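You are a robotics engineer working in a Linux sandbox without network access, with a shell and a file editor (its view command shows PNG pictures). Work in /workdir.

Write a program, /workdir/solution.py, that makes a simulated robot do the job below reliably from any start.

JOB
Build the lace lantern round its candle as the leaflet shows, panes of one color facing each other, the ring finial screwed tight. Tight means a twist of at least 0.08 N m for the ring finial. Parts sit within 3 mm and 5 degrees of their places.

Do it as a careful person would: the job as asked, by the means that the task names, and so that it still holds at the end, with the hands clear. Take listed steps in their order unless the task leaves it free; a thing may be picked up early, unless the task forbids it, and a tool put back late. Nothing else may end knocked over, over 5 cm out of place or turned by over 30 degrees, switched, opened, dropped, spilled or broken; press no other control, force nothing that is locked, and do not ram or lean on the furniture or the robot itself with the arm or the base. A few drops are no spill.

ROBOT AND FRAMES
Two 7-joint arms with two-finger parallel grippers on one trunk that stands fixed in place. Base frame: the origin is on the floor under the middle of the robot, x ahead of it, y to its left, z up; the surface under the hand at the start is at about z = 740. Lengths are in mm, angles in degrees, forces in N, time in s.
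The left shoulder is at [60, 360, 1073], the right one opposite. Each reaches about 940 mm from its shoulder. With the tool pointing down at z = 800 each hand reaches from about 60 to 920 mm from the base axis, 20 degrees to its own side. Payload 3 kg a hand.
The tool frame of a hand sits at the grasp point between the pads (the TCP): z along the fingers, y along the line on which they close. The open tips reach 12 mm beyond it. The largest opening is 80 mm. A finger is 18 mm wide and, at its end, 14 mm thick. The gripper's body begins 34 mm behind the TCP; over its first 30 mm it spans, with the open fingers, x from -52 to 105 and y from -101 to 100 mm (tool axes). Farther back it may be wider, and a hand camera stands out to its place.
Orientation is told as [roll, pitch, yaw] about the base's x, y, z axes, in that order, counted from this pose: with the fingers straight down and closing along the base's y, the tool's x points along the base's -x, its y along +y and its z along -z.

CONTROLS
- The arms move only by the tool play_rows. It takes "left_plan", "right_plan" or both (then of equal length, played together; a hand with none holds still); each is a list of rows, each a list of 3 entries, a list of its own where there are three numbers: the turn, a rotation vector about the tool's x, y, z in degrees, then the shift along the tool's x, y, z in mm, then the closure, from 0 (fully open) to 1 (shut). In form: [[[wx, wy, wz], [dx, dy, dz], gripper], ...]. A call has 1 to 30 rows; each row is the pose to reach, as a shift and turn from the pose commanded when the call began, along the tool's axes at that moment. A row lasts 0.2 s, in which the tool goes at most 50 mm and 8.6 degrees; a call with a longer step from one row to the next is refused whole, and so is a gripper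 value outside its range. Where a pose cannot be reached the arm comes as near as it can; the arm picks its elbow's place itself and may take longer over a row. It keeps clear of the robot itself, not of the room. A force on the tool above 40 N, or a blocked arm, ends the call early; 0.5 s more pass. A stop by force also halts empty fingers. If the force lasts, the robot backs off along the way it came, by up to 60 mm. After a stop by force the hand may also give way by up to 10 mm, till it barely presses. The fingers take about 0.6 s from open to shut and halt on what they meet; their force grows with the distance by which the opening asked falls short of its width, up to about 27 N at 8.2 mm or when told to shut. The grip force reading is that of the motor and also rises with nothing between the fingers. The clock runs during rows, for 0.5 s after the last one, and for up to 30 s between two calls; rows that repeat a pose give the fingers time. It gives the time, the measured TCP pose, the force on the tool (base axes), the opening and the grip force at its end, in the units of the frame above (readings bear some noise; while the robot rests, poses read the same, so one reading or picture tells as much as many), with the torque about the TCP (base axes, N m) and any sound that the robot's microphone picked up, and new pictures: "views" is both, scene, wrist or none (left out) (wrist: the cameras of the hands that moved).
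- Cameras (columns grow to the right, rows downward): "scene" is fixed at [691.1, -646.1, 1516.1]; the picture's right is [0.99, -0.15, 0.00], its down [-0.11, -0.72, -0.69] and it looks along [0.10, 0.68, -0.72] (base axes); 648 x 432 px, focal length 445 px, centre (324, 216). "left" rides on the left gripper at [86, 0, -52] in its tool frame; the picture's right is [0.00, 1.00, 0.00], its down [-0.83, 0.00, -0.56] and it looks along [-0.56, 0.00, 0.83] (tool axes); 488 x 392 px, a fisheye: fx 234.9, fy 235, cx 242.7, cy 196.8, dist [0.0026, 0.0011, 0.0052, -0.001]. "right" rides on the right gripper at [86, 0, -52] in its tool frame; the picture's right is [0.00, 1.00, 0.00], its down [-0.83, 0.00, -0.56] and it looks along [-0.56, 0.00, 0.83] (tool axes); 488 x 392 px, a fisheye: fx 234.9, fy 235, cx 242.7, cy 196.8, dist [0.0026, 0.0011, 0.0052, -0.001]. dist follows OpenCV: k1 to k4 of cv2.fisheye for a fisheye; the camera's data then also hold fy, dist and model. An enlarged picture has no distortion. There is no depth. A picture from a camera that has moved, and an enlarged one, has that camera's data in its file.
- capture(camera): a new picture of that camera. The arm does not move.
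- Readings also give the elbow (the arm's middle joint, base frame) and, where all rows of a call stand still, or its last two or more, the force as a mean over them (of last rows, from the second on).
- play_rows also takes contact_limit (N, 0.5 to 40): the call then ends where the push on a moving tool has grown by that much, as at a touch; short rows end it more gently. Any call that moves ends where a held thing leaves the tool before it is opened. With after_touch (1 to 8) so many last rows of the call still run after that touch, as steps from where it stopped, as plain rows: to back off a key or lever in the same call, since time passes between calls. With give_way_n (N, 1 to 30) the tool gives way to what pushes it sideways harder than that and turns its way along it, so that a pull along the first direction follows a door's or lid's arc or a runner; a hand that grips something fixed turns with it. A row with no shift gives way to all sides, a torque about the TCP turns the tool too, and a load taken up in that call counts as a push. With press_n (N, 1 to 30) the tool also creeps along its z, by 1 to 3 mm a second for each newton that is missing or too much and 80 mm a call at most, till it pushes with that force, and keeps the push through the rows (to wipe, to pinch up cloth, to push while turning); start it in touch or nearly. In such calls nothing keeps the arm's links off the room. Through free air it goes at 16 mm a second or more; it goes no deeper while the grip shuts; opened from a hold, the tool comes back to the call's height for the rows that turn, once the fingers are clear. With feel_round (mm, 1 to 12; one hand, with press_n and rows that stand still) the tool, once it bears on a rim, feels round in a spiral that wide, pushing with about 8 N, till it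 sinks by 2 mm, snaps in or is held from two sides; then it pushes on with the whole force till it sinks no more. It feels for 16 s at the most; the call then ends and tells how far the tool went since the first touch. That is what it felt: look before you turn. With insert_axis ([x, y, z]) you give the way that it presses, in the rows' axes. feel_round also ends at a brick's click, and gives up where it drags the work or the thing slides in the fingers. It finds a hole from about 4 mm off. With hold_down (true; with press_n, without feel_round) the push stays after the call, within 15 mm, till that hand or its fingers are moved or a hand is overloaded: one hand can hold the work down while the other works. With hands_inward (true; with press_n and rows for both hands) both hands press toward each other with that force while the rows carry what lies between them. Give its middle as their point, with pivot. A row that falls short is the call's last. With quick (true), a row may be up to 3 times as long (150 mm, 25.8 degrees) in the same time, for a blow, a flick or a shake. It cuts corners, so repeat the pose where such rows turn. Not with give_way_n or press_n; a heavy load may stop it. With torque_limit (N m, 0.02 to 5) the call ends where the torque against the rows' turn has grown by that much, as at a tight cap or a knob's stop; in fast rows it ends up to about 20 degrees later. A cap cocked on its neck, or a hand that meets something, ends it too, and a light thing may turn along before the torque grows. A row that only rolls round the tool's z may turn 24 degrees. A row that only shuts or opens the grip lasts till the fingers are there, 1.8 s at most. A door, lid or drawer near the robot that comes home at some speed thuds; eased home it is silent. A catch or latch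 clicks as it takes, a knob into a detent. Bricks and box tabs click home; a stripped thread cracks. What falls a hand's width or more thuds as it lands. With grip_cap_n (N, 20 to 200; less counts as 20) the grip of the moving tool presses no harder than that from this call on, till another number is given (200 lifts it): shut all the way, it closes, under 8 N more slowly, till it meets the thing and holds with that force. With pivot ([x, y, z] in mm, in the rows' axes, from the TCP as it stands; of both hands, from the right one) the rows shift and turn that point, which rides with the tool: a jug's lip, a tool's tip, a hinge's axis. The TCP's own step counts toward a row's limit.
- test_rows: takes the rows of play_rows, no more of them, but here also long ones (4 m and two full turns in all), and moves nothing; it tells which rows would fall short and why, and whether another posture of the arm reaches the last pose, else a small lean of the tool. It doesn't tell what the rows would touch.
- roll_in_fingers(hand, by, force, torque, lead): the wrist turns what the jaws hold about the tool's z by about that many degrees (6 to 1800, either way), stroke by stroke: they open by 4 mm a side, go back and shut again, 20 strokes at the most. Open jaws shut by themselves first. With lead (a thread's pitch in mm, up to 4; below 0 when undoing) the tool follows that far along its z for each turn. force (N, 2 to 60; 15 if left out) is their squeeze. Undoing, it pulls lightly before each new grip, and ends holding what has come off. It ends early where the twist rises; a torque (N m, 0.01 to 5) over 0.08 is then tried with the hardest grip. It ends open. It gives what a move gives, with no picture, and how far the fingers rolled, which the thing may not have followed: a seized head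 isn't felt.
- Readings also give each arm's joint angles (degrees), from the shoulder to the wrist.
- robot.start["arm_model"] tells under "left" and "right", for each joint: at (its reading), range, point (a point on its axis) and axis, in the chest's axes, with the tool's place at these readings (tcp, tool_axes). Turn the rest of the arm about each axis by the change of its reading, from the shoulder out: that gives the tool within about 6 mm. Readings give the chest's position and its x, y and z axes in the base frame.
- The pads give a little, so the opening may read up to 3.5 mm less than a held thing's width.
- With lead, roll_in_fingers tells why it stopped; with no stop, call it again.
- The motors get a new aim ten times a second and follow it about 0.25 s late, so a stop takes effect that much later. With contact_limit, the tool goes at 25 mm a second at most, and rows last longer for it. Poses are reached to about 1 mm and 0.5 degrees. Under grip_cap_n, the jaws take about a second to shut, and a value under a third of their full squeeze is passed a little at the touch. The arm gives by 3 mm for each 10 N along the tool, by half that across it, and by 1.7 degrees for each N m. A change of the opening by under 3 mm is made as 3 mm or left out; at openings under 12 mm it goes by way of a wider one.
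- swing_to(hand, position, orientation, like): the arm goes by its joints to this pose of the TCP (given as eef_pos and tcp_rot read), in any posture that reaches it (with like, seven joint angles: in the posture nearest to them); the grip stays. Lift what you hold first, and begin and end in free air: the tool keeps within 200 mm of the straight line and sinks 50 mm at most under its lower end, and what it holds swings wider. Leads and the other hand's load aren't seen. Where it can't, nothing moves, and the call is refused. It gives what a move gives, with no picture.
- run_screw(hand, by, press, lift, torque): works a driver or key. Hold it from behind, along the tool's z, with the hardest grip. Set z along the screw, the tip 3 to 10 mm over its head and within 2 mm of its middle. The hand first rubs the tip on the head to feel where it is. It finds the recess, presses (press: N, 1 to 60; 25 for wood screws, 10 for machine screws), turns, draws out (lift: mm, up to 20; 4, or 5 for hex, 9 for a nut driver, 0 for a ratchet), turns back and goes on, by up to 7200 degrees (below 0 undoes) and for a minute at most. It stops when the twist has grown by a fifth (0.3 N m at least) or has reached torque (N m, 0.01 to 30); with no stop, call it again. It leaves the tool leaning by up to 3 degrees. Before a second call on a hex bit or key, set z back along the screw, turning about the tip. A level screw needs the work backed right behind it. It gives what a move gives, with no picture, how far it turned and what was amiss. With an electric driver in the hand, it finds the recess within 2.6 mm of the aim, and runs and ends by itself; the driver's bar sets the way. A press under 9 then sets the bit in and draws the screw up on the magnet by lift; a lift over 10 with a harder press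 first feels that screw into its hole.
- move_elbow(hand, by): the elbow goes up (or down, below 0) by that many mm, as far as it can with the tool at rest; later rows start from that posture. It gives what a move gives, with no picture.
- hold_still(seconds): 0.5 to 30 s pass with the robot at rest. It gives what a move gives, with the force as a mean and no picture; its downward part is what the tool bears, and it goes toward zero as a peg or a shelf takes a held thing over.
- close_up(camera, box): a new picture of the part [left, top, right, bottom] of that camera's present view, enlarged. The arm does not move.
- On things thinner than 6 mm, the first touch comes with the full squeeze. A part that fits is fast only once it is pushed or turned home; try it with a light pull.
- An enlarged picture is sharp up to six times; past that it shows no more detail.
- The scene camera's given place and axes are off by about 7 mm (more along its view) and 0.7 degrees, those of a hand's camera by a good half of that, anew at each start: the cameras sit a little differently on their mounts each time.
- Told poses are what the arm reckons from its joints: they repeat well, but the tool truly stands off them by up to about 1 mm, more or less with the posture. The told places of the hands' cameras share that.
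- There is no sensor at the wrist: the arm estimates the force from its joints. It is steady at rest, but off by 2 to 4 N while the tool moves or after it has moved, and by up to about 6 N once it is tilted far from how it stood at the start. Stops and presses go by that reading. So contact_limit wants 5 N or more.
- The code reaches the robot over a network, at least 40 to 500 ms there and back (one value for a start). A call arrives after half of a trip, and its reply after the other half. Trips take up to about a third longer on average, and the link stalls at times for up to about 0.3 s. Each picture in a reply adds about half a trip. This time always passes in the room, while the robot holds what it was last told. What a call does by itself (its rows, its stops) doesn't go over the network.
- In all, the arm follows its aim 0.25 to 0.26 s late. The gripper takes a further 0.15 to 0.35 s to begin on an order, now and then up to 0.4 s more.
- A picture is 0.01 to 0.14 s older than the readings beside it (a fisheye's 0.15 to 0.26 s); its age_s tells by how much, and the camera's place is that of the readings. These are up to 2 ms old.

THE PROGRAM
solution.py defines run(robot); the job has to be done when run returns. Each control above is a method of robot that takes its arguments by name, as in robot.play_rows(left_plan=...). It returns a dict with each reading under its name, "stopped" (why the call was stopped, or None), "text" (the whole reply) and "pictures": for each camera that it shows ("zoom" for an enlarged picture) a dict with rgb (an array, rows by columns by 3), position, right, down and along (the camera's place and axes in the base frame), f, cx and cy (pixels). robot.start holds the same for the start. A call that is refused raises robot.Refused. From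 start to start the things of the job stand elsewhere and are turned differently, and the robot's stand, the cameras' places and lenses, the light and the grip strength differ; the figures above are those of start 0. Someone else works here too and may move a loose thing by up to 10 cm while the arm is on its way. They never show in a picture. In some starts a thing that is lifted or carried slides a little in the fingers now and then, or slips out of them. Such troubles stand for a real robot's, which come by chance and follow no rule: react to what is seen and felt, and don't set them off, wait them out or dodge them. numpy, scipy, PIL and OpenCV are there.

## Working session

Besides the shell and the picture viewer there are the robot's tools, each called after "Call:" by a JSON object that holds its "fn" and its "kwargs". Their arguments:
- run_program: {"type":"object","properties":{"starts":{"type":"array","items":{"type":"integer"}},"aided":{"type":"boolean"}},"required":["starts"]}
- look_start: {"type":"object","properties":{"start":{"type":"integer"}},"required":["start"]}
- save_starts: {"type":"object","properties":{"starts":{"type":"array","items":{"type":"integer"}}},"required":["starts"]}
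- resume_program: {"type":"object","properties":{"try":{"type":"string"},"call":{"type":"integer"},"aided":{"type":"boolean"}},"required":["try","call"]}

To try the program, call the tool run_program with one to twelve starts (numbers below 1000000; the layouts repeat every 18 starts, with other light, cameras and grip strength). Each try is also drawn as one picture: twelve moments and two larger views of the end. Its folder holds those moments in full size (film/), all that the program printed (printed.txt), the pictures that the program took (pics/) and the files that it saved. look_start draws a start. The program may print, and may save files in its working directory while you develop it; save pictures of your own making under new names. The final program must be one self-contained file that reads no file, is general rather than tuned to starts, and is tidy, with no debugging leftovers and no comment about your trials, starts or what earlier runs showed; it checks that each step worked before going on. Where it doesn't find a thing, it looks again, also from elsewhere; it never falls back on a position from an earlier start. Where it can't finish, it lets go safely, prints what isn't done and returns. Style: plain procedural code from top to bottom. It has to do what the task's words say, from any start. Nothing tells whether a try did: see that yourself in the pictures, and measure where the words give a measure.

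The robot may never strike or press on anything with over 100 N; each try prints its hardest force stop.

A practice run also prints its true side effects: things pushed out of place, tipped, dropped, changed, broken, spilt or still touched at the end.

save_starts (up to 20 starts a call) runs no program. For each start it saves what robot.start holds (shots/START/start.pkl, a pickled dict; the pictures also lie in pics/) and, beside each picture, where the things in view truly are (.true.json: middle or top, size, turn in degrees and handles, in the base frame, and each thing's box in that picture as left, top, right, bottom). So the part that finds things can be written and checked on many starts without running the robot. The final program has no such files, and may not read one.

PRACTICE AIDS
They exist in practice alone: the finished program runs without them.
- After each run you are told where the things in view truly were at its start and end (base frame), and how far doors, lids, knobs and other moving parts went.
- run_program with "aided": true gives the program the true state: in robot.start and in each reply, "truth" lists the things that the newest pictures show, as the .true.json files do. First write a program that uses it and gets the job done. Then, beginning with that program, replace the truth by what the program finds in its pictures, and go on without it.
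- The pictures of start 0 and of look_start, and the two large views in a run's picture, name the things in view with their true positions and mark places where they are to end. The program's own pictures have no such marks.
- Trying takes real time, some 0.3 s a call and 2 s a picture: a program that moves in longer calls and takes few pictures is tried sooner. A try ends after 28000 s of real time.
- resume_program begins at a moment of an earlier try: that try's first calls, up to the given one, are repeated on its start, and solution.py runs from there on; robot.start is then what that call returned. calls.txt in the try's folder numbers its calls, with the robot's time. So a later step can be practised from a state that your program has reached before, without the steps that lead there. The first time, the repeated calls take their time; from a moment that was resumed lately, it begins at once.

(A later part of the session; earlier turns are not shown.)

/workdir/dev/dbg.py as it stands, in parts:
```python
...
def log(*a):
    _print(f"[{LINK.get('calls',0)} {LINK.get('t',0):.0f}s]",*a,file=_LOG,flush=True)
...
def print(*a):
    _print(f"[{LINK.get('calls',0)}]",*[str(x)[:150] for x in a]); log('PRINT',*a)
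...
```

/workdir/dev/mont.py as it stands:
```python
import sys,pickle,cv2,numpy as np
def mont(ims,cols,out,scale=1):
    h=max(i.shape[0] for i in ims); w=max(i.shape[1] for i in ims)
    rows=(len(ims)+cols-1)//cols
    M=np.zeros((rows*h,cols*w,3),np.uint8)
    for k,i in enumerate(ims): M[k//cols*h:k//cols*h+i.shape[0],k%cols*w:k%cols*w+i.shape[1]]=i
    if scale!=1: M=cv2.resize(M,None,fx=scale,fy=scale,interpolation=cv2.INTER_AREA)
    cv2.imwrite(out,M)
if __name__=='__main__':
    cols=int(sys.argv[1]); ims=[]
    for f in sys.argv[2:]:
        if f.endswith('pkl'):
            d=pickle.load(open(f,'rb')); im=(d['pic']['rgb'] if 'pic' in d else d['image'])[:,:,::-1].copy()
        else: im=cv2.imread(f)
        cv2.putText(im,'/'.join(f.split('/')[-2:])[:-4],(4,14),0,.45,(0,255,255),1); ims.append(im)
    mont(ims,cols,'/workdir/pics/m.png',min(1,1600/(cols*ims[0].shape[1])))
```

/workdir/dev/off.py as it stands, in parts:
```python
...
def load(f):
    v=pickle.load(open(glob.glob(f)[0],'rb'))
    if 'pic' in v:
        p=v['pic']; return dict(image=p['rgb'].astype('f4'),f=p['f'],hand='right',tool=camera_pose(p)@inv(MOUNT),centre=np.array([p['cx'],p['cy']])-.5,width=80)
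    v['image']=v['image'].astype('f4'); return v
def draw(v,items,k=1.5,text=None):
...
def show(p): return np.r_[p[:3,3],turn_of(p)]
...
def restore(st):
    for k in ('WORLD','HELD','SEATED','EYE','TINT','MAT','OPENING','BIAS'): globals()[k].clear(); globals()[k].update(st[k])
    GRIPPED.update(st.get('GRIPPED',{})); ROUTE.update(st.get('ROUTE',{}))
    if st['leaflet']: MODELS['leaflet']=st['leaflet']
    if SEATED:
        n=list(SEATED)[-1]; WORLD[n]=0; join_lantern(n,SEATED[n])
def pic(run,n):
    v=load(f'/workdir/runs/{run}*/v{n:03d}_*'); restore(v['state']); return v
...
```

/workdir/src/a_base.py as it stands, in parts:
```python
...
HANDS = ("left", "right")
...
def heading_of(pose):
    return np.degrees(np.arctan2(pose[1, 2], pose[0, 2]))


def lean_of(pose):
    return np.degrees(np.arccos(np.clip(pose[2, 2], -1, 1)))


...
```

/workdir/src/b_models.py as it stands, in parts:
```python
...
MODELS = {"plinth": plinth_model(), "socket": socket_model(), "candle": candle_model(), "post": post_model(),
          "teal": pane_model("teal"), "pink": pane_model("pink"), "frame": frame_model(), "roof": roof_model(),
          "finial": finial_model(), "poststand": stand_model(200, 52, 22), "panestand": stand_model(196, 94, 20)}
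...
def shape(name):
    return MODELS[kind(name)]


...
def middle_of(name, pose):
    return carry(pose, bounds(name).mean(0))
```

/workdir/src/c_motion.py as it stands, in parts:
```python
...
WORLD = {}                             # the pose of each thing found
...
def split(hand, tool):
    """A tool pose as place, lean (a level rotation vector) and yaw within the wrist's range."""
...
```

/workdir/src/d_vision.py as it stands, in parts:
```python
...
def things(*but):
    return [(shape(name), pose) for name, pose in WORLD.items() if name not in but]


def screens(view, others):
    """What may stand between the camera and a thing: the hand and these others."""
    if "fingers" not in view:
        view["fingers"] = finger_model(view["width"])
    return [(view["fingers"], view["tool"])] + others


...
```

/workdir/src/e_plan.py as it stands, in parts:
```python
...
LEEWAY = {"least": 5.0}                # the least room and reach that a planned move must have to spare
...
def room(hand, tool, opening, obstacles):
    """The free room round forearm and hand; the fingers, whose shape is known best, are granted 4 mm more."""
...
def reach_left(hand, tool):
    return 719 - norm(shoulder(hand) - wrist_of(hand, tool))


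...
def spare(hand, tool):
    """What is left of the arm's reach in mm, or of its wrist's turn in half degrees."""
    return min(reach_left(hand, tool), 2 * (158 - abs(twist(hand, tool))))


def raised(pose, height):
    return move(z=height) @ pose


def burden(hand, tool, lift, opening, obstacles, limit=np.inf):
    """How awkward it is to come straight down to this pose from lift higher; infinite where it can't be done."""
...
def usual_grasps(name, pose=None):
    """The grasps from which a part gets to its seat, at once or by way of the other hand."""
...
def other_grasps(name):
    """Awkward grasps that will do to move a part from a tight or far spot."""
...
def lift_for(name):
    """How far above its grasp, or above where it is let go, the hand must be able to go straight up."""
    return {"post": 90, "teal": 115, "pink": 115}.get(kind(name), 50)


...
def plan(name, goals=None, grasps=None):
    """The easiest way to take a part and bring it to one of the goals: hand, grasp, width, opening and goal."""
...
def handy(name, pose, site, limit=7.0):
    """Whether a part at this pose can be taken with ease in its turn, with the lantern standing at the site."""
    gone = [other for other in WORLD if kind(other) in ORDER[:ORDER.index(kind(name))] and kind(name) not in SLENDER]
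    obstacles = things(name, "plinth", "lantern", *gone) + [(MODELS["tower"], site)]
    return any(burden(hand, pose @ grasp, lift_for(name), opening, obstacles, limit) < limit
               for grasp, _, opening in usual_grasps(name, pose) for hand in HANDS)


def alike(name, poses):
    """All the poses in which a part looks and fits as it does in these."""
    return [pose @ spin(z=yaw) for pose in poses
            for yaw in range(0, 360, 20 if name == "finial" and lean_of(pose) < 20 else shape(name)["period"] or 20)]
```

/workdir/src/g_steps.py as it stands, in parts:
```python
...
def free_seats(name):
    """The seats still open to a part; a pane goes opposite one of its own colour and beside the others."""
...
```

```bash
cd /workdir; cat dev/off.py; ls runs/038_start88/s*.pkl; grep -n "=====\|PRINT\|== park\|STOP" runs/038_start88/log.txt | cut -c1-220 | sed -n 1,70p
```

```text
import sys,pickle,glob,time
sys.path.insert(0,'/workdir/dev')
for _f in sorted(glob.glob('/workdir/src/*.py')): exec(compile(open(_f).read(),_f,'exec'))
from mont import mont
np.set_printoptions(precision=2,suppress=True,linewidth=200)
EYE.update(left=MOUNT,right=MOUNT)
def load(f):
    v=pickle.load(open(glob.glob(f)[0],'rb'))
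    if 'pic' in v:
        p=v['pic']; return dict(image=p['rgb'].astype('f4'),f=p['f'],hand='right',tool=camera_pose(p)@inv(MOUNT),centre=np.array([p['cx'],p['cy']])-.5,width=80)
    v['image']=v['image'].astype('f4'); return v
def draw(v,items,k=1.5,text=None):
    im=cv2.resize(v['image'][:,:,::-1].astype('uint8'),None,fx=k,fy=k,interpolation=cv2.INTER_CUBIC)
    for solid,pose,others in items:
        r=sightings(v,solid,pose,others,.6)
        e=(r[:,:3]*r[:,3:6]).sum(1)-r[:,6]
        for u,ok in zip(project(v,r[:,:3]),(r[:,8]>0)&(abs(e)<2.5*r[:,7])):
            cv2.circle(im,tuple((((u+.5)*k-.5)*16).astype(int)),14,(0,255,0) if ok else (0,0,255),-1,cv2.LINE_AA,4)
    if text: cv2.putText(im,text,(4,14),0,.5,(0,255,255),1)
    return im
def tpose(t): return move(t['centre'][0],t['centre'][1],t['foot_top_z'][0])@spin(z=t['yaw'])
def show(p): return np.r_[p[:3,3],turn_of(p)]
def replay(views):
    global photo
    L=list(views)
    def photo(hand,*a,**k):
        v=L.pop(0); AT[hand]=v['tool']; return v
def restore(st):
    for k in ('WORLD','HELD','SEATED','EYE','TINT','MAT','OPENING','BIAS'): globals()[k].clear(); globals()[k].update(st[k])
    GRIPPED.update(st.get('GRIPPED',{})); ROUTE.update(st.get('ROUTE',{}))
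    if st['leaflet']: MODELS['leaflet']=st['leaflet']
    if SEATED:
        n=list(SEATED)[-1]; WORLD[n]=0; join_lantern(n,SEATED[n])
def pic(run,n):
    v=load(f'/workdir/runs/{run}*/v{n:03d}_*'); restore(v['state']); return v
def maskim(v,k=1):
    im=np.zeros(v['image'].shape,'u1')
    for n,c in (('mat',(120,60,30)),('white',(255,255,255)),('brown',(30,70,140)),('gold',(0,160,200)),('yellow',(0,255,255)),('teal',(200,200,0)),('pink',(180,80,255))): im[colours(v)[n]]=c
    return cv2.resize(im,None,fx=k,fy=k,interpolation=0)
runs/038_start88/s0029_plinth.pkl
runs/038_start88/s0061_socket.pkl
runs/038_start88/s0074_mishap.pkl
runs/038_start88/s0094_recovered.pkl
runs/038_start88/s0115_candle.pkl
runs/038_start88/s0141_post0.pkl
runs/038_start88/s0173_post1.pkl
runs/038_start88/s0212_post2.pkl
runs/038_start88/s0223_mishap.pkl
runs/038_start88/s0240_recovered.pkl
runs/038_start88/s0246_mishap.pkl
runs/038_start88/s0263_recovered.pkl
runs/038_start88/s0326_post3.pkl
runs/038_start88/s0346_teal0.pkl
runs/038_start88/s0358_mishap.pkl
runs/038_start88/s0386_recovered.pkl
runs/038_start88/s0394_mishap.pkl
runs/038_start88/s0423_recovered.pkl
runs/038_start88/s0430_mishap.pkl
runs/038_start88/s0458_recovered.pkl
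runs/038_start88/s0466_mishap.pkl
runs/038_start88/s0496_recovered.pkl
runs/038_start88/s0518_teal0.pkl
runs/038_start88/s0524_mishap.pkl
runs/038_start88/s0551_recovered.pkl
runs/038_start88/s0558_mishap.pkl
runs/038_start88/s0572_recovered.pkl
runs/038_start88/s0576_mishap.pkl
runs/038_start88/s0591_recovered.pkl
runs/038_start88/s0599_mishap.pkl
runs/038_start88/s0627_recovered.pkl
runs/038_start88/s0647_teal0.pkl
runs/038_start88/s0649_mishap.pkl
runs/038_start88/s0673_mishap.pkl
runs/038_start88/s0700_recovered.pkl
runs/038_start88/s0707_mishap.pkl
runs/038_start88/s0736_recovered.pkl
runs/038_start88/s0745_mishap.pkl
runs/038_start88/s0784_recovered.pkl
runs/038_start88/s0803_teal0.pkl
runs/038_start88/s0824_frame.pkl
runs/038_start88/s0824_mishap.pkl
runs/038_start88/s0843_mishap.pkl
runs/038_start88/s0864_mishap.pkl
runs/038_start88/s0864_recovered.pkl
runs/038_start88/s0885_mishap.pkl
runs/038_start88/s0885_recovered.pkl
runs/038_start88/s0906_mishap.pkl
runs/038_start88/s0906_recovered.pkl
runs/038_start88/s0927_mishap.pkl
runs/038_start88/s0927_recovered.pkl
runs/038_start88/s0948_mishap.pkl
runs/038_start88/s0948_recovered.pkl
runs/038_start88/s0969_mishap.pkl
runs/038_start88/s0969_recovered.pkl
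runs/038_start88/s0990_mishap.pkl
runs/038_start88/s0990_recovered.pkl
runs/038_start88/s1011_recovered.pkl
runs/038_start88/s1013_end.pkl
39:[29 55s] ===== plinth real 196
40:[29 55s] == park finial
69:[61 125s] ===== socket real 291
79:[74 152s] PRINT Setback with the socket: TEST DROP.
81:[74 152s] ===== mishap real 317
112:[94 159s] ===== recovered real 350
135:[115 202s] ===== candle real 397
170:[141 247s] ===== post 0 real 463
204:[170 290s]   STOP play_rows stopped in row 3 (left hand): it sank and bears again, or is held from two sides; the commanded pose is now the measured one [] [[0.1, -0.6, -1.6], [0.6, -0.7, 0.9]]
210:[173 293s] ===== post 1 real 549
254:[209 340s]   STOP play_rows stopped in row 3 (left hand): it sank and bears again, or is held from two sides; the commanded pose is now the measured one [] [[1.0, 0.2, -1.5], [0.0, -1.1, 1.6]]
260:[212 343s] ===== post 2 real 645
270:[223 361s] PRINT Setback with the post 2: TEST DROP.
272:[223 361s] ===== mishap real 659
295:[240 369s] ===== recovered real 682
303:[246 387s] PRINT Setback with the post 2: the post 2 is not where it should be.
305:[246 387s] ===== mishap real 692
328:[263 399s] ===== recovered real 718
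388:[310 476s]   STOP play_rows stopped in row 4 (left hand): the force on the tool changed by as much as was asked; the commanded pose now lies on the row's line, as far along as the tool got [] [[0.8, 1.2, -0.5], [0.5,
405:[323 496s]   STOP play_rows stopped in row 3 (left hand): it sank and bears again, or is held from two sides; the commanded pose is now the measured one [] [[-0.6, 1.1, 0.5], [0.3, -1.3, 0.2]]
411:[326 499s] ===== post 3 real 895
435:[346 530s] ===== teal 0 real 957
445:[358 554s] PRINT Setback with the teal 0: TEST DROP.
447:[358 554s] ===== mishap real 991
478:[386 574s] ===== recovered real 1052
484:[394 594s]   STOP play_rows stopped in row 6 (right hand): the force on the tool changed by as much as was asked; the commanded pose now lies on the row's line, as far along as the tool got [] [[0.4, 1.0, -1.4], [0.1
488:[394 594s] PRINT Setback with the teal 0: the fingers met something on their way to the teal 0.
490:[394 594s] ===== mishap real 1083
521:[423 621s] ===== recovered real 1182
527:[430 635s]   STOP play_rows stopped in row 5 (right hand): the force on the tool changed by as much as was asked; the commanded pose now lies on the row's line, as far along as the tool got [] [[0.2, 0.1, -1.8], [0.4
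531:[430 635s] PRINT Setback with the teal 0: the fingers met something on their way to the teal 0.
533:[430 635s] ===== mishap real 1205
564:[458 656s] ===== recovered real 1271
570:[466 675s]   STOP play_rows stopped in row 6 (right hand): the force on the tool changed by as much as was asked; the commanded pose now lies on the row's line, as far along as the tool got [] [[0.1, 0.4, -1.1], [-0.
574:[466 675s] PRINT Setback with the teal 0: the fingers met something on their way to the teal 0.
576:[466 675s] ===== mishap real 1298
607:[496 704s] ===== recovered real 1360
634:[518 743s] ===== teal 0 real 1410
640:[524 753s]   STOP play_rows stopped in row 5 (right hand): the force on the tool changed by as much as was asked; the commanded pose now lies on the row's line, as far along as the tool got [] [[0.5, 0.2, -1.3], [0.3
644:[524 753s] PRINT Setback with the teal 0: the fingers met something on their way to the teal 0.
646:[524 753s] ===== mishap real 1420
675:[551 774s] ===== recovered real 1452
681:[558 787s]   STOP play_rows stopped in row 6 (right hand): the force on the tool changed by as much as was asked; the commanded pose now lies on the row's line, as far along as the tool got [] [[0.9, -0.6, -1.1], [0.
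685:[558 787s] PRINT Setback with the teal 0: the fingers met something on their way to the teal 0.
687:[558 787s] ===== mishap real 1464
704:[572 796s] ===== recovered real 1489
710:[576 812s] PRINT Setback with the teal 0: the teal 0 is not where it should be.
712:[576 812s] ===== mishap real 1500
729:[591 825s] ===== recovered real 1524
735:[599 847s]   STOP play_rows stopped in row 6 (right hand): the force on the tool changed by as much as was asked; the commanded pose now lies on the row's line, as far along as the tool got [] [[0.9, -0.3, -1.3], [-0
739:[599 847s] PRINT Setback with the teal 0: the fingers met something on their way to the teal 0.
741:[599 847s] ===== mishap real 1540
770:[627 872s] ===== recovered real 1579
793:[647 909s] ===== teal 0 real 1622
799:[649 913s] PRINT Setback with the teal 0: the teal 0 has moved.
801:[649 913s] ===== mishap real 1627
827:[673 934s] PRINT Setback with the teal 0: the hands did not get to their lookouts.
829:[673 934s] ===== mishap real 1660
860:[700 952s] ===== recovered real 1699
866:[707 966s]   STOP play_rows stopped in row 6 (right hand): the force on the tool changed by as much as was asked; the commanded pose now lies on the row's line, as far along as the tool got [] [[0.5, 0.9, -1.7], [-0.
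870:[707 966s] PRINT Setback with the teal 0: the fingers met something on their way to the teal 0.
872:[707 966s] ===== mishap real 1710
903:[736 988s] ===== recovered real 1747
909:[745 1008s]   STOP play_rows stopped in row 6 (right hand): the force on the tool changed by as much as was asked; the commanded pose now lies on the row's line, as far along as the tool got [] [[0.6, -0.4, -1.0], [-
913:[745 1008s] PRINT Setback with the teal 0: the fingers met something on their way to the teal 0.
915:[745 1008s] ===== mishap real 1764
956:[784 1060s] ===== recovered real 1859
979:[803 1096s] ===== teal 0 real 1911
1006:[824 1132s] ===== frame real 1959
1007:[824 1132s] == park frame
```

View /workdir/runs/038_start88/film.png

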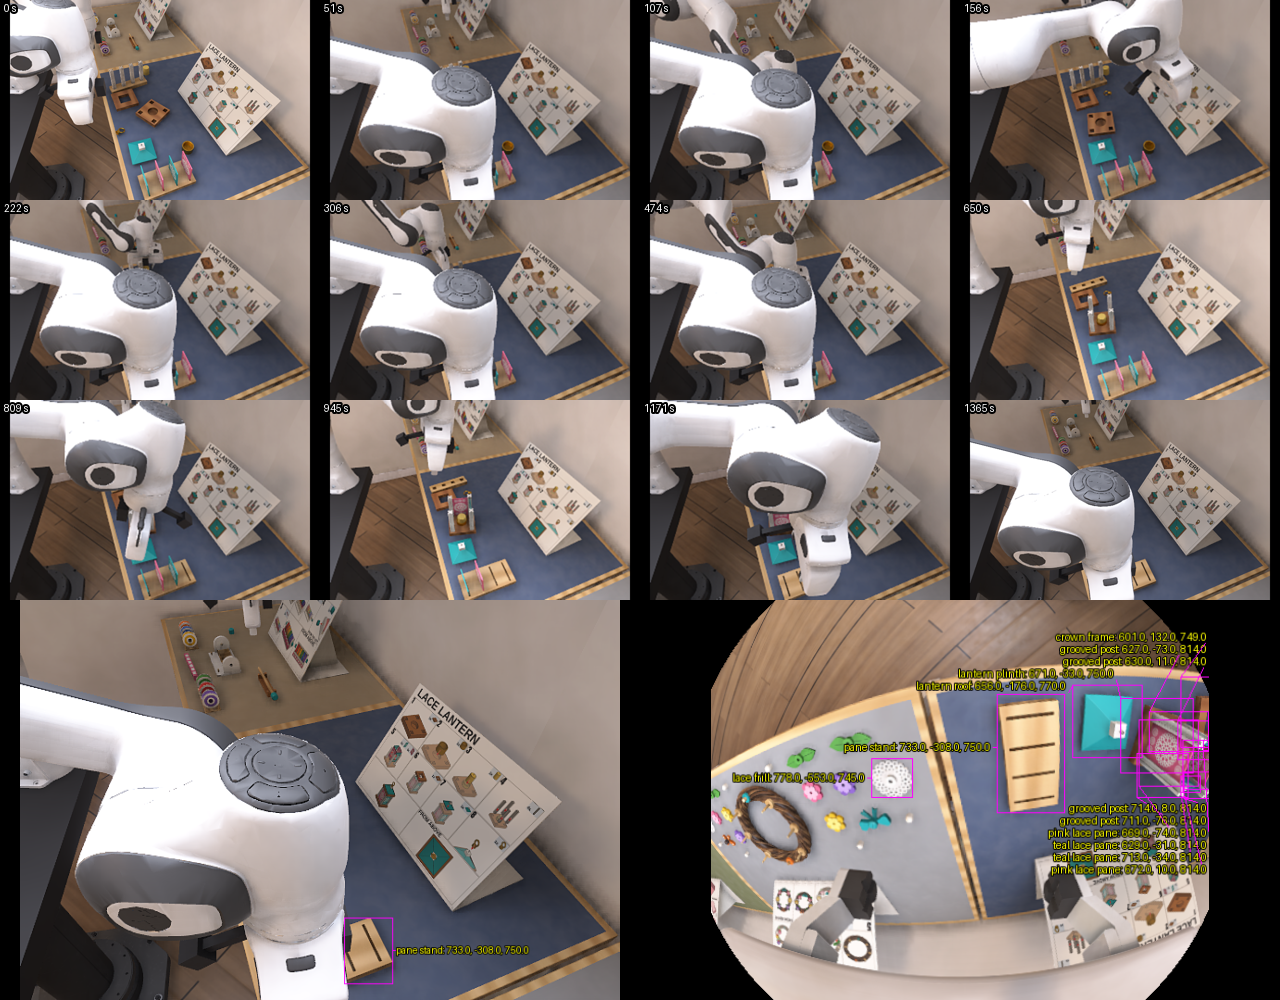

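```bash
cd /workdir; cat > /tmp/a.py <<'E'
from off import *
for f in ('s0141_post0','s0824_frame'):
    restore(pickle.load(open(f'/workdir/runs/038_start88/{f}.pkl','rb')))
    print(f,{k:show(v).round() for k,v in WORLD.items()})
    n='frame'
    print('handy',handy(n,WORLD[n],WORLD['lantern']),handy(n,WORLD[n],WORLD['lantern'],2.5))
    for L in (5,1):
        LEEWAY['least']=L
        print(L,plan(n) and plan(n)[0])
        goals = alike(n, [raised(WORLD["lantern"] @ seat, .5) for seat in free_seats(n)])
        print(L,plan(n,goals) and plan(n,goals)[0])
    for g,s,o in usual_grasps(n):
        for h in HANDS:
            t=WORLD[n]@g
            r=room(h,t,o,things(n))
            if r>0: print(h,show(g).round(),round(r,1),round(spare(h,t)),round(burden(h,t,50,o,things(n)),1))
E
dev/py /tmp/a.py; sed -n 1004,1045p runs/038_start88/log.txt | cut -c1-200
```

```text
s0141_post0 {'frame': array([600., 132., 739.,   0.,   0.,  14.]), 'roof': array([ 657., -176.,  739.,   -0.,   -0.,    7.]), 'finial': array([ 737.,  155.,  752.,   60., -100.,  -76.]), 'leaflet': array([0., 0., 0., 0., 0., 0.]), 'poststand': array([627., 233., 740.,  -0.,  -0.,  18.]), 'panestand': array([ 735., -309.,  740.,   -0.,   -0.,   11.]), 'post 0': array([552., 211., 745.,  -0.,  -0.,  18.]), 'post 1': array([601., 226., 746.,  -0.,   0.,  18.]), 'post 2': array([651., 244., 746.,   0.,  -0.,  18.]), 'post 3': array([699., 258., 746.,  -0.,   0.,  18.]), 'pink 0': array([ 809., -294.,  745.,    0.,   -2.,   12.]), 'pink 1': array([ 708., -314.,  745.,    0.,   -3.,   11.]), 'teal 0': array([ 651., -320.,  745.,   -0.,    0.,   11.]), 'teal 1': array([ 759., -304.,  745.,    0.,   -3.,   12.]), 'lantern': array([667., -35., 739.,  -0.,  -0.,  -0.])}
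handy True True
5 left
5 left
1 left
1 left
left [ -42.    0.   15. -127.  127.    0.] 19.5 -32 inf
right [ -42.    0.   15. -127.  127.    0.] 19.5 102 0.0
left [  -0.  -42.   15. -180.    0.    0.] 12.7 126 0.7
right [  -0.  -42.   15. -180.    0.    0.] 12.7 85 0.7
left [ -0. -42.  15.   0. 180.  -0.] 12.7 146 0.7
right [ -0. -42.  15.   0. 180.  -0.] 12.7 85 0.7
left [  42.   -0.   15. -127.  127.    0.] 13.7 -23 inf
right [  42.   -0.   15. -127.  127.    0.] 22.5 30 1.3
s0824_frame {'frame': array([601., 132., 736.,  -0.,   0.,  14.]), 'roof': array([ 657., -176.,  739.,   -0.,   -0.,    7.]), 'finial': array([ 738.,  156.,  751.,   57., -102.,  -73.]), 'leaflet': array([0., 0., 0., 0., 0., 0.]), 'poststand': array([627., 233., 740.,  -0.,  -0.,  18.]), 'panestand': array([ 735., -309.,  740.,   -0.,   -0.,   11.]), 'lantern': array([671., -32., 740.,  -0.,  -0.,  -2.])}
handy False False
5 None
5 None
1 None
1 None
[824 1132s]   lantern 0.85 [670.72 -32.1  739.68] -2.1 err [-0.3  0.9 -0.3] yaw -0.1 tilt 0.0/0
[824 1132s]   seated 1.0 [-0.   0.  -0.4 -0.  -0.2 -0.2] err [-0.   0.4 -0.2] yaw -0.2 tilt 0.2/0
[824 1132s] ===== frame real 1959
[824 1132s] == park frame
[824 1132s]   TROUBLE in grip no hand gets at the frame
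[824 1132s]   TROUBLE in take no hand gets at the frame
[824 1132s] PRINT Setback with the frame: no hand gets at the frame.
[824 1132s] RECOVER frame
[824 1132s] ===== mishap real 1970
[829 1143s]  photo 385 wide_views l f 295 track [ 0.2  0.   0.3  0.2 -0.  -0.2]
[830 1143s]  photo 386 wide_views r f 290 track [ 0.9 -0.3  0.2 -0.1 -0.1 -0.4]
[831 1143s]  photo 387 weigh r f 734 track [ 0.  0.  0. -0.  0.  0.]
[831 1143s]   refine lantern share 0.83 sure 0.48 moved [0.1 0.3] err [-0.2  0.9 -0.4] yaw -0.3 tilt 0.0/0
[832 1143s]  photo 388 weigh l f 1043 track [-0.   0.2 -0.   0.  -0.  -0. ]
[832 1143s]   refine frame share 0.99 sure 0.99 moved [0.3 0. ] err [-0.  -0.3 -4.4] yaw 0.8 tilt 0.0/0
[833 1143s]  photo 389 weigh l f 1752 track [-0.1  0.  -0.  -0.   0.  -0. ]
[833 1143s]   refine finial share 0.71 sure 0.65 moved [0.3 0.4] err [1.2 1.3 2.3] yaw -2.3 tilt 104.3/104
[834 1143s]  photo 390 weigh r f 1374 track [-0.  0. -0. -0. -0. -0.]
[834 1143s]   refine roof share 0.91 sure 0.9 moved [0.4 0. ] err [ 0.8  0.3 -0.2] yaw 0.1 tilt 0.1/0
[838 1149s]  photo 391 wide_views l f 295 track [ 0.2  0.8 -1.   0.2 -0.1 -0.2]
[839 1149s]  photo 392 wide_views r f 290 track [-1.2  0.5 -0.   0.3  0.   0.3]
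[840 1149s]  photo 393 weigh r f 974 track [ 0.  -0.1 -0.1 -0.  -0.   0. ]
[840 1149s]   refine lantern share 0.85 sure 0.55 moved [0.5 0.2] err [ 0.1  0.5 -0.5] yaw -0.1 tilt 0.0/0
[843 1155s]   TROUBLE in recover the hands did not get to their lookouts
[843 1155s] PRINT Setback with the frame: the hands did not get to their lookouts.
[843 1155s] RECOVER frame
[843 1155s] ===== mishap real 1997
[847 1159s]  photo 394 wide_views l f 295 track [-0.1  0.6  1.1  0.1  0.2 -0. ]
[848 1159s]  photo 395 wide_views r f 290 track [-0.   0.2  0.1 -0.   0.  -0. ]
[849 1159s]  photo 396 weigh r f 732 track [ 0.  -0.2 -0.  -0.   0.  -0. ]
[849 1159s]   refine lantern share 0.82 sure 0.47 moved [0.2 0.3] err [-0.1  0.5 -0.6] yaw -0.3 tilt 0.0/0
[850 1159s]  photo 397 weigh l f 1043 track [ 0.  -0.2  0.  -0.   0.   0. ]
[850 1159s]   refine frame share 0.97 sure 0.97 moved [0.2 0. ] err [-0.1 -0.2 -4.5] yaw 0.8 tilt 0.0/0
[851 1159s]  photo 398 weigh l f 1752 track [ 0.  -0.  -0.1  0.  -0.   0. ]
[851 1159s]   refine finial share 0.8 sure 0.67 moved [1. 2.] err [1.2 0.9 2.3] yaw -4.2 tilt 105.3/104
[852 1159s]  photo 399 weigh r f 1366 track [ 0. -0. -0.  0. -0.  0.]
[852 1159s]   refine roof share 0.89 sure 0.89 moved [0.4 0. ] err [ 0.6 -0.1 -0.4] yaw 0.0 tilt 0.1/0
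[856 1165s]  photo 400 wide_views l f 295 track [-0.8  0.4 -0.9  0.1  0.2 -0.1]
[857 1165s]  photo 401 wide_views r f 290 track [-0.6  0.2 -0.  -0.  -0.  -0. ]
[858 1165s]  photo 402 weigh r f 975 track [ 0.   0.  -0.1 -0.  -0.  -0. ]
[858 1165s]   refine lantern share 0.86 sure 0.55 moved [0.4 0.3] err [ 0.3  0.7 -0.6] yaw -0.1 tilt 0.0/0
[862 1171s]  photo 403 wide_views l f 295 track [ 1.1 -0.6  1.3 -0.  -0.2 -0.1]
```

```bash
cd /workdir; cat dev/mont.py; cat > dev/last.py <<'E'
from off import *
# last.py out run:name[:n] ...   close views of a part, with its model drawn in
ims=[]
for a in sys.argv[2:]:
    r,name,*n=a.split(':'); name=name.replace('_',' ')
    L=open(glob.glob(f'/workdir/runs/{r}*/log.txt')[0]).read().split('\n')
    ns=[int(L[i-1].split('photo')[1].split()[0]) for i,l in enumerate(L) if f'refine {name} ' in l and 'photo' in L[i-1]]
    for k in ([int(x) for x in n] or ns[-1:]):
        v=pic(r,k); s=400/max(v['image'].shape[:2])
        ims.append(draw(v,[(shape(name),WORLD[name],screens(v,things(name)))],s,f'{r[-7:]} {name} #{k}'))
mont(ims,sys.argv[1],4)
E
dev/py last.py /tmp/m.png 038_start85:teal_1 038_start89:teal_1 038_start75:pink_0 038_start77:pink_0 038_start78:pink_0 038_start80:teal_1 038_start79:candle 038_start88:teal_0:190
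```

```text
import sys,pickle,cv2,numpy as np
def mont(ims,cols,out,scale=1):
    h=max(i.shape[0] for i in ims); w=max(i.shape[1] for i in ims)
    rows=(len(ims)+cols-1)//cols
    M=np.zeros((rows*h,cols*w,3),np.uint8)
    for k,i in enumerate(ims): M[k//cols*h:k//cols*h+i.shape[0],k%cols*w:k%cols*w+i.shape[1]]=i
    if scale!=1: M=cv2.resize(M,None,fx=scale,fy=scale,interpolation=cv2.INTER_AREA)
    cv2.imwrite(out,M)
if __name__=='__main__':
    cols=int(sys.argv[1]); ims=[]
    for f in sys.argv[2:]:
        if f.endswith('pkl'):
            d=pickle.load(open(f,'rb')); im=(d['pic']['rgb'] if 'pic' in d else d['image'])[:,:,::-1].copy()
        else: im=cv2.imread(f)
        cv2.putText(im,'/'.join(f.split('/')[-2:])[:-4],(4,14),0,.45,(0,255,255),1); ims.append(im)
    mont(ims,cols,'/workdir/pics/m.png',min(1,1600/(cols*ims[0].shape[1])))Traceback (most recent call last):
  File "/workdir/dev/last.py", line 11, in <module>
    mont(ims,sys.argv[1],4)
    ~~~~^^^^^^^^^^^^^^^^^^^
  File "/workdir/dev/mont.py", line 4, in mont
    rows=(len(ims)+cols-1)//cols
          ~~~~~~~~^~~~~
TypeError: unsupported operand type(s) for +: 'int' and 'str'
```

```bash
cd /workdir; sed -i 's/mont(ims,sys.argv\[1\],4)/mont(ims,4,sys.argv[1])/' dev/last.py; dev/py last.py /tmp/m.png 038_start85:teal_1 038_start89:teal_1 038_start75:pink_0 038_start77:pink_0 038_start78:pink_0 038_start80:teal_1 038_start79:candle 038_start88:teal_0:160; sed -n 447,490p runs/038_start88/log.txt | grep -A1 "teal 0" | cut -c1-200
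```

```text
[371 560s]   refine teal 0 share 0.77 sure 0.45 moved [5.  1.1] err [-1.1 11.8 -7.3] yaw -1.5 tilt 3.7/13
[372 560s]  photo 159 weigh r f 1314 track [-0.  0. -0.  0. -0. -0.]
[372 560s]   refine teal 0 share 0.73 sure 0.43 moved [5.4 1. ] err [-1.3 12.  -7.4] yaw -1.6 tilt 3.5/13
[373 560s]  photo 160 weigh r f 1533 track [-0.1 -0.  -0.  -0.  -0.   0. ]
--
[379 568s]   refine teal 0 share 0.54 sure 0.45 moved [10.7  2.4] err [ 1.2  1.2 -7.3] yaw 0.7 tilt 4.8/13
[380 568s]  photo 164 weigh r f 1003 track [ 0.   0.  -0.1  0.  -0.  -0. ]
[380 568s]   refine teal 0 share 0.49 sure 0.4 moved [5.3 2.3] err [ 0.5  2.2 -7.4] yaw 1.2 tilt 3.5/13
[384 574s]  photo 165 wide_views l f 295 track [ 0.9 -0.7  1.1 -0.2 -0.2  0.1]
--
[386 574s]   refine teal 0 share 0.81 sure 0.77 moved [10.2  2.6] err [ 2.9 -8.7 -7.3] yaw -1.9 tilt 4.4/13
[386 574s] ===== recovered real 1052
[386 574s] == grip teal 0 right on part [   0.   -0.  107. -180.    0.    0.] width 73
[390 588s]  photo 168 sight r f 587 track [-0.6  0.1 -0.1  0.  -0.2 -0.1]
[390 588s]   refine teal 0 share 0.65 sure 0.54 moved [ 7.8 12.9] err [-3.7 -4.2 -7.3] yaw 11.0 tilt 5.6/13
[392 591s]  photo 169 sight r f 646 track [ 0.6 -0.1 -0.   0.2  0.2  0. ]
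[392 591s]   refine teal 0 share 0.63 sure 0.51 moved [0.7 2.6] err [-4.5 -3.8 -7.5] yaw 13.6 tilt 6.1/13
[394 594s]   STOP play_rows stopped in row 6 (right hand): the force on the tool changed by as much as was asked; the commanded pose now lies on the row's line, as far along as the tool got [] [[0.4, 
--
[394 594s]   TROUBLE in grip the fingers met something on their way to the teal 0
[394 594s]   TROUBLE in take the fingers met something on their way to the teal 0
[394 594s] PRINT Setback with the teal 0: the fingers met something on their way to the teal 0.
[394 594s] RECOVER teal 0
[394 594s] ===== mishap real 1083
```

View /tmp/m.png

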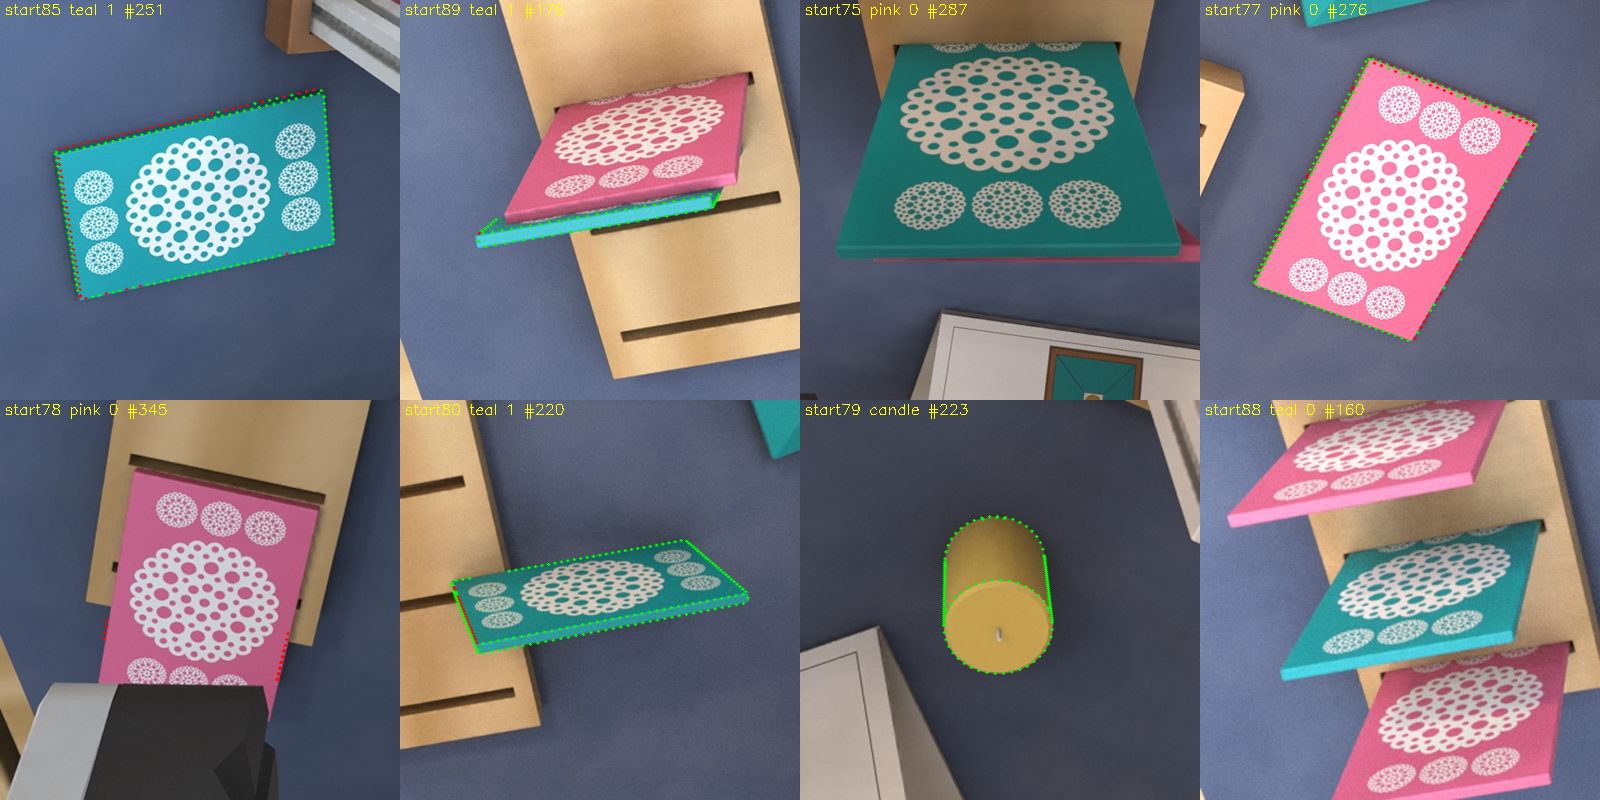

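```bash
cd /workdir; for d in runs/02[5-9]* runs/03[0-3]*; do [ -f $d/printed.txt ] && echo "$d: $(grep -i "setback\|Stopped\|built" $d/printed.txt | cut -c1-90 | head -4 | tr '\n' '|')"; done | cut -c1-330 | tail -50; grep -n -B12 -A3 "PRINT Setback with the pink 0: the roof" runs/038_start78/log.txt | cut -c1-200
```

```text
runs/025_start0: 
runs/026_start0: 
runs/027_start0: 
runs/028_start1: Not done: the left hand was stopped on its way: it fell short|
runs/028_start11: Not done: the left hand was stopped on its way: it fell short|
runs/028_start13: Not done: the right hand was stopped on its way: stopped in row 2 (right hand): the arm wa|
runs/028_start14: Not done: the left hand was stopped on its way: it fell short|
runs/028_start2: Not done: the left hand was stopped on its way: it fell short|
runs/028_start5: 
runs/029_start1: 
runs/029_start11: Not done: the left hand was stopped on its way: stopped in row 4 (left hand): the arm was |
runs/029_start13: 
runs/029_start14: Not done: the right hand was stopped on its way: stopped in row 5 (right hand): the held t|
runs/030_start1: stopped in row 3 (right hand): it sank and bears again, or is held from two sides; the com|['t: 129.9', "right joints allow a turn about the tool's z of: [210.0, -190.0]", 'the righ|
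runs/031_start14: 
runs/033_start37: [298] Setback with the finial: the left hand was stopped on its way: stopped in row 3 (lef|[315] Setback with the finial: the left hand was stopped on its way: stopped in row 3 (lef|[332] Setback with the finial: the left hand was stopped on its way: stopped in row 3 (lef|[495] The lantern is built and its fini
runs/033_start39: [49] Setback with the plinth: the left hand was stopped on its way: stopped in row 5 (left|[120] Setback with the finial: the right hand was stopped on its way: stopped in row 3 (ri|[230] Setback with the post 2: the left hand was stopped on its way: stopped in row 5 (lef|[562] The lantern is built and its fini
runs/033_start40: [342] Setback with the finial: the lantern is not where it stood.|[404] Setback with the finial: the lantern is not where it stood.|[437] Setback with the finial: the lantern is not where it stood.|[469] Setback with the finial: the left hand was stopped on its way: stopped in row 14 (le|
runs/033_start42: [87] Setback with the candle: the candle does not sit in its place.|[139] Setback with the candle: the fingers missed the candle.|[305] Setback with the pink 0: no hand gets at the pink 0.|[342] Setback with the pink 0: no hand gets at the pink 0.|
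runs/033_start43: [462] The lantern is built and its finial is tight.|
runs/033_start44: [444] The lantern is built and its finial is tight.|
runs/033_start45: [446] The lantern is built and its finial is tight.|
runs/033_start46: [255] Setback with the teal 1: the right hand was stopped on its way: stopped in row 5 (ri|[482] The lantern is built and its finial is tight.|
runs/033_start47: [449] The lantern is built and its finial is tight.|
runs/033_start48: [338] Setback with the finial: the right hand was stopped on its way: it fell short.|[341] Setback with the finial: the right hand was stopped on its way: it fell short.|[344] Setback with the finial: the right hand was stopped on its way: it fell short.|[347] Setback with the finial: the right hand was stopped
runs/033_start51: [138] Setback with the post 1: the left hand was stopped on its way: stopped in row 4 (lef|[180] Setback with the post 1: the fingers missed the post 1.|[548] The lantern is built and its finial is tight.|
runs/033_start53: [460] The lantern is built and its finial is tight.|
640-[551 1044s]  photo 209 wide_views r f 284 track [ 0.5 -0.1  1.1  0.1 -0.1  0.1]
641-[552 1044s]  photo 210 weigh r f 1199 track [-0.1 -0.1 -0.  -0.  -0.   0. ]
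642-[552 1044s]   refine pink 0 share 0.98 sure 0.98 moved [1.3 0.2] err [ 0.1 -3.3 -2.6] yaw 8.8 tilt 89.8/90
643-[552 1044s] ===== recovered real 2416
644-[552 1044s] == park pink 0
645-[552 1044s] == park roof
646-[552 1044s] == grip roof right on part [  -0.    -0.    52.  -127.3  127.3    0. ] width 24
647-[555 1080s]  photo 211 sight r f 488 track [ 0.1 -0.6 -0.3 -0.2  0.2 -0.2]
648-[555 1080s]   refine roof share 0.21 sure 0.07 moved [12.2  0.3] err [-45.4 -31.3  -0.3] yaw -0.1 tilt 0.0/0
649-[555 1080s]   TROUBLE in grip the roof is not where it should be
650-[555 1080s]   TROUBLE in take the roof is not where it should be
651-[555 1080s]   TROUBLE in park the roof is not where it should be
652:[555 1080s] PRINT Setback with the pink 0: the roof is not where it should be.
653-[555 1080s] RECOVER pink 0
654-[555 1080s] ===== mishap real 2499
655-[560 1088s]  photo 212 wide_views l f 287 track [-1.1  0.2 -0.6  0.1  0.2 -0.4]
```

```bash
cd /workdir; cat > dev/why.py <<'E'
from off import *
import collections
for a in sys.argv[1:]:
    r,n=a.split(':'); n=n.replace('_',' ')
    f=sorted(glob.glob(f'/workdir/runs/{r}*/s*recovered.pkl'))[-1]
    restore(pickle.load(open(f,'rb'))); LEEWAY['least']=1
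    p=WORLD[n]; print('==',a,'mid',middle_of(n,p).round(),'lean',round(lean_of(p)),'heading',round(heading_of(p)),'lantern',WORLD['lantern'][:2,3].round(), 'leaflet x',MODELS['leaflet']['corners'][:,0].min().round())
    G=usual_grasps(n); O=other_grasps(n); print('usual',len(G),'other',len(O))
    C=collections.Counter(); ok=0
    for g,s,o in G+O:
        for h in HANDS:
            t=p@g; L=lift_for(n)
            if min(reach_left(h,t),reach_left(h,raised(t,L)))<0: C[h,'reach',reach_left(h,t)>0]+=1; continue
            if spare(h,t)<0: C[h,'twist']+=1; continue
            bad=[k for k in WORLD if k!=n and min(room(h,raised(t,z),o,[(shape(k),WORLD[k])]) for z in np.linspace(0,L,4))<1]
            C[h,tuple(bad) if len(bad)<4 else 'table']+=1
    print(dict(C))
    t0=time.time(); print('plan',bool(plan(n)),bool(plan(n,None,O)),time.time()-t0)
E
dev/py why.py 038_start85:teal_1 038_start77:pink_0 038_start78:pink_0 038_start80:teal_1 038_start89:teal_1 038_start89:pink_1 038_start75:pink_0
```

```text
== 038_start85:teal_1 mid [804. -13. 737.] lean 90 heading 105 lantern [664.  52.] leaflet x 848.0
usual 38 other 109
{('left', 'reach', np.False_): 111, ('right', 'reach', np.False_): 147, ('left', 'twist'): 22, ('left', 'table'): 14}
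plan False False 0.21922564506530762
== 038_start77:pink_0 mid [ 822. -138.  736.] lean 89 heading 157 lantern [686.  10.] leaflet x 920.0
usual 38 other 110
{('left', 'reach', np.False_): 144, ('right', 'table'): 70, ('right', 'reach', np.False_): 78, ('left', 'table'): 4}
plan False False 0.3221282958984375
== 038_start78:pink_0 mid [ 901. -354.  759.] lean 88 heading -14 lantern [655. -36.] leaflet x 920.0
usual 34 other 103
{('left', 'reach', np.False_): 137, ('right', 'reach', np.False_): 87, ('right', ('panestand',)): 36, ('right', 'table'): 12, ('right', ()): 2}
plan False True 0.19465994834899902
== 038_start80:teal_1 mid [ 739. -221.  785.] lean 104 heading 95 lantern [662.  16.] leaflet x 872.0
usual 38 other 100
{('left', 'reach', np.False_): 138, ('right', 'reach', np.False_): 138}
plan False False 0.10183525085449219
== 038_start89:teal_1 mid [ 775. -278.  805.] lean 17 heading -166 lantern [695.   3.] leaflet x 884.0
usual 54 other 0
{('left', 'reach', np.False_): 54, ('right', ('pink 1',)): 54}
plan False False 0.20727038383483887
== 038_start89:pink_1 mid [ 760. -274.  798.] lean 5 heading -169 lantern [695.   3.] leaflet x 884.0
usual 18 other 0
{('left', 'reach', np.False_): 18, ('right', ('teal 1',)): 18}
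plan False False 0.07506108283996582
== 038_start75:pink_0 mid [ 847. -371.  798.] lean 33 heading -144 lantern [ 646. -117.] leaflet x 876.0
usual 54 other 52
{('left', 'reach', np.False_): 106, ('right', ()): 35, ('right', 'twist'): 35, ('right', 'reach', np.False_): 36}
plan True True 0.14277243614196777
```

```bash
cd /workdir; sed -n '/== hunt pink 0/,/Setback with the teal 1/p' runs/038_start85/log.txt | grep -v " photo" | cut -c1-190 | head -50
```

```text
[395 686s] == hunt pink 0 0.4
[395 686s]   carve pink 0 6 [ 830. -226.  799.] 133 err [ 0.5 -3.2 -5.7] yaw 2.0 tilt 133.1/33
[402 706s]   carve pink 0 3 [ 831. -221.  803.] 148 err [ 1.7  2.2 -2.5] yaw 1.8 tilt 148.4/33
[402 706s]   settle pink 0 0.74 [ 832. -221.  802.] 33 err [ 2.7  2.  -3.1] yaw 1.2 tilt 32.6/33
[402 706s]   hunted pink 0 [ 860.9 -224.1  756.    -3.   -32.5   -1.5] err [ 2.7  2.  -3.1] yaw 1.2 tilt 32.6/33
[402 706s] ===== recovered real 1363
[402 706s] == grip pink 0 right on part [   7.    -0.   104.4 -176.1    0.    37.4] width 73
[405 717s]   refine pink 0 share 1.0 sure 1.0 moved [3.5 0.4] err [-0.1  1.4 -1.1] yaw 1.7 tilt 32.9/33
[407 719s]   refine pink 0 share 0.99 sure 0.99 moved [1.1 0.3] err [-0.7  1.3 -1.7] yaw 1.4 tilt 32.7/33
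[409 722s]   feel left 1.2 F [0.2, -2.0, 1.3]
[410 724s]   jaws right 0 -> 72.6
[411 726s]   took pink 0 right lean 9 spare 71
[414 734s]   held pink 0 0.98 change [-0.2  0.1  0.1  0.4  0.5  0.1] err [ 0.6  0.7 -0.3] yaw -0.6 tilt 0.9/1
[414 734s]   lantern 0.88 [664.4   54.05 739.9 ] -173.8 err [-0.6  1.  -0.1] yaw 0.2 tilt 0.0/0
[414 734s]   seat 0.97 [ 0.1  0.1 -0.  -0.   0.  -0.2] part off [  3.    2.3 146.4   0.8  -0.3   0.5]
[416 736s]   held pink 0 0.96 change [ 0.2  0.   0.   0.1 -0.1  0.1] err [0.9 0.5 0.5] yaw -0.2 tilt 0.2/1
[416 736s]   lantern 0.9 [664.45  54.03 739.57] -174.0 err [-0.6  1.  -0.4] yaw -0.0 tilt 0.0/0
[416 736s]   seat 0.93 [-0.   0.1 -0.   0.   0.  -0. ] part off [  0.3   0.8 127.5   0.1   0.1  -0.1]
[419 741s]   feel left 0.6 F [-0.8, -1.6, 0.0]
[420 746s]   feel left 2.8 F [-0.7, -1.1, 6.0]
[421 748s]   jaws right 85 -> 80.0
[423 749s]   lantern 0.86 [664.66  53.55 739.49] -173.8 err [-0.3  0.5 -0.5] yaw 0.2 tilt 0.0/0
[423 749s]   seated 1.0 [ 0.1  0.   0.6 -0.   0.5 -0.3] err [-0.1  0.9  0.6] yaw -0.1 tilt 0.5/0
[423 749s] ===== teal 1 real 1422
[423 749s] == grip teal 1 right on part [ -0.   0. 107.   0. 180.   0.] width 73
[426 757s]   refine teal 1 share 0.35 sure 0.0 moved [16.7  5.3] err [ -13.9 -214.    55.8] yaw -11.8 tilt 3.7/90
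[426 757s]   TROUBLE in grip the teal 1 is not where it should be
[426 757s]   TROUBLE in take the teal 1 is not where it should be
[426 757s] PRINT Setback with the teal 1: the teal 1 is not where it should be.
```

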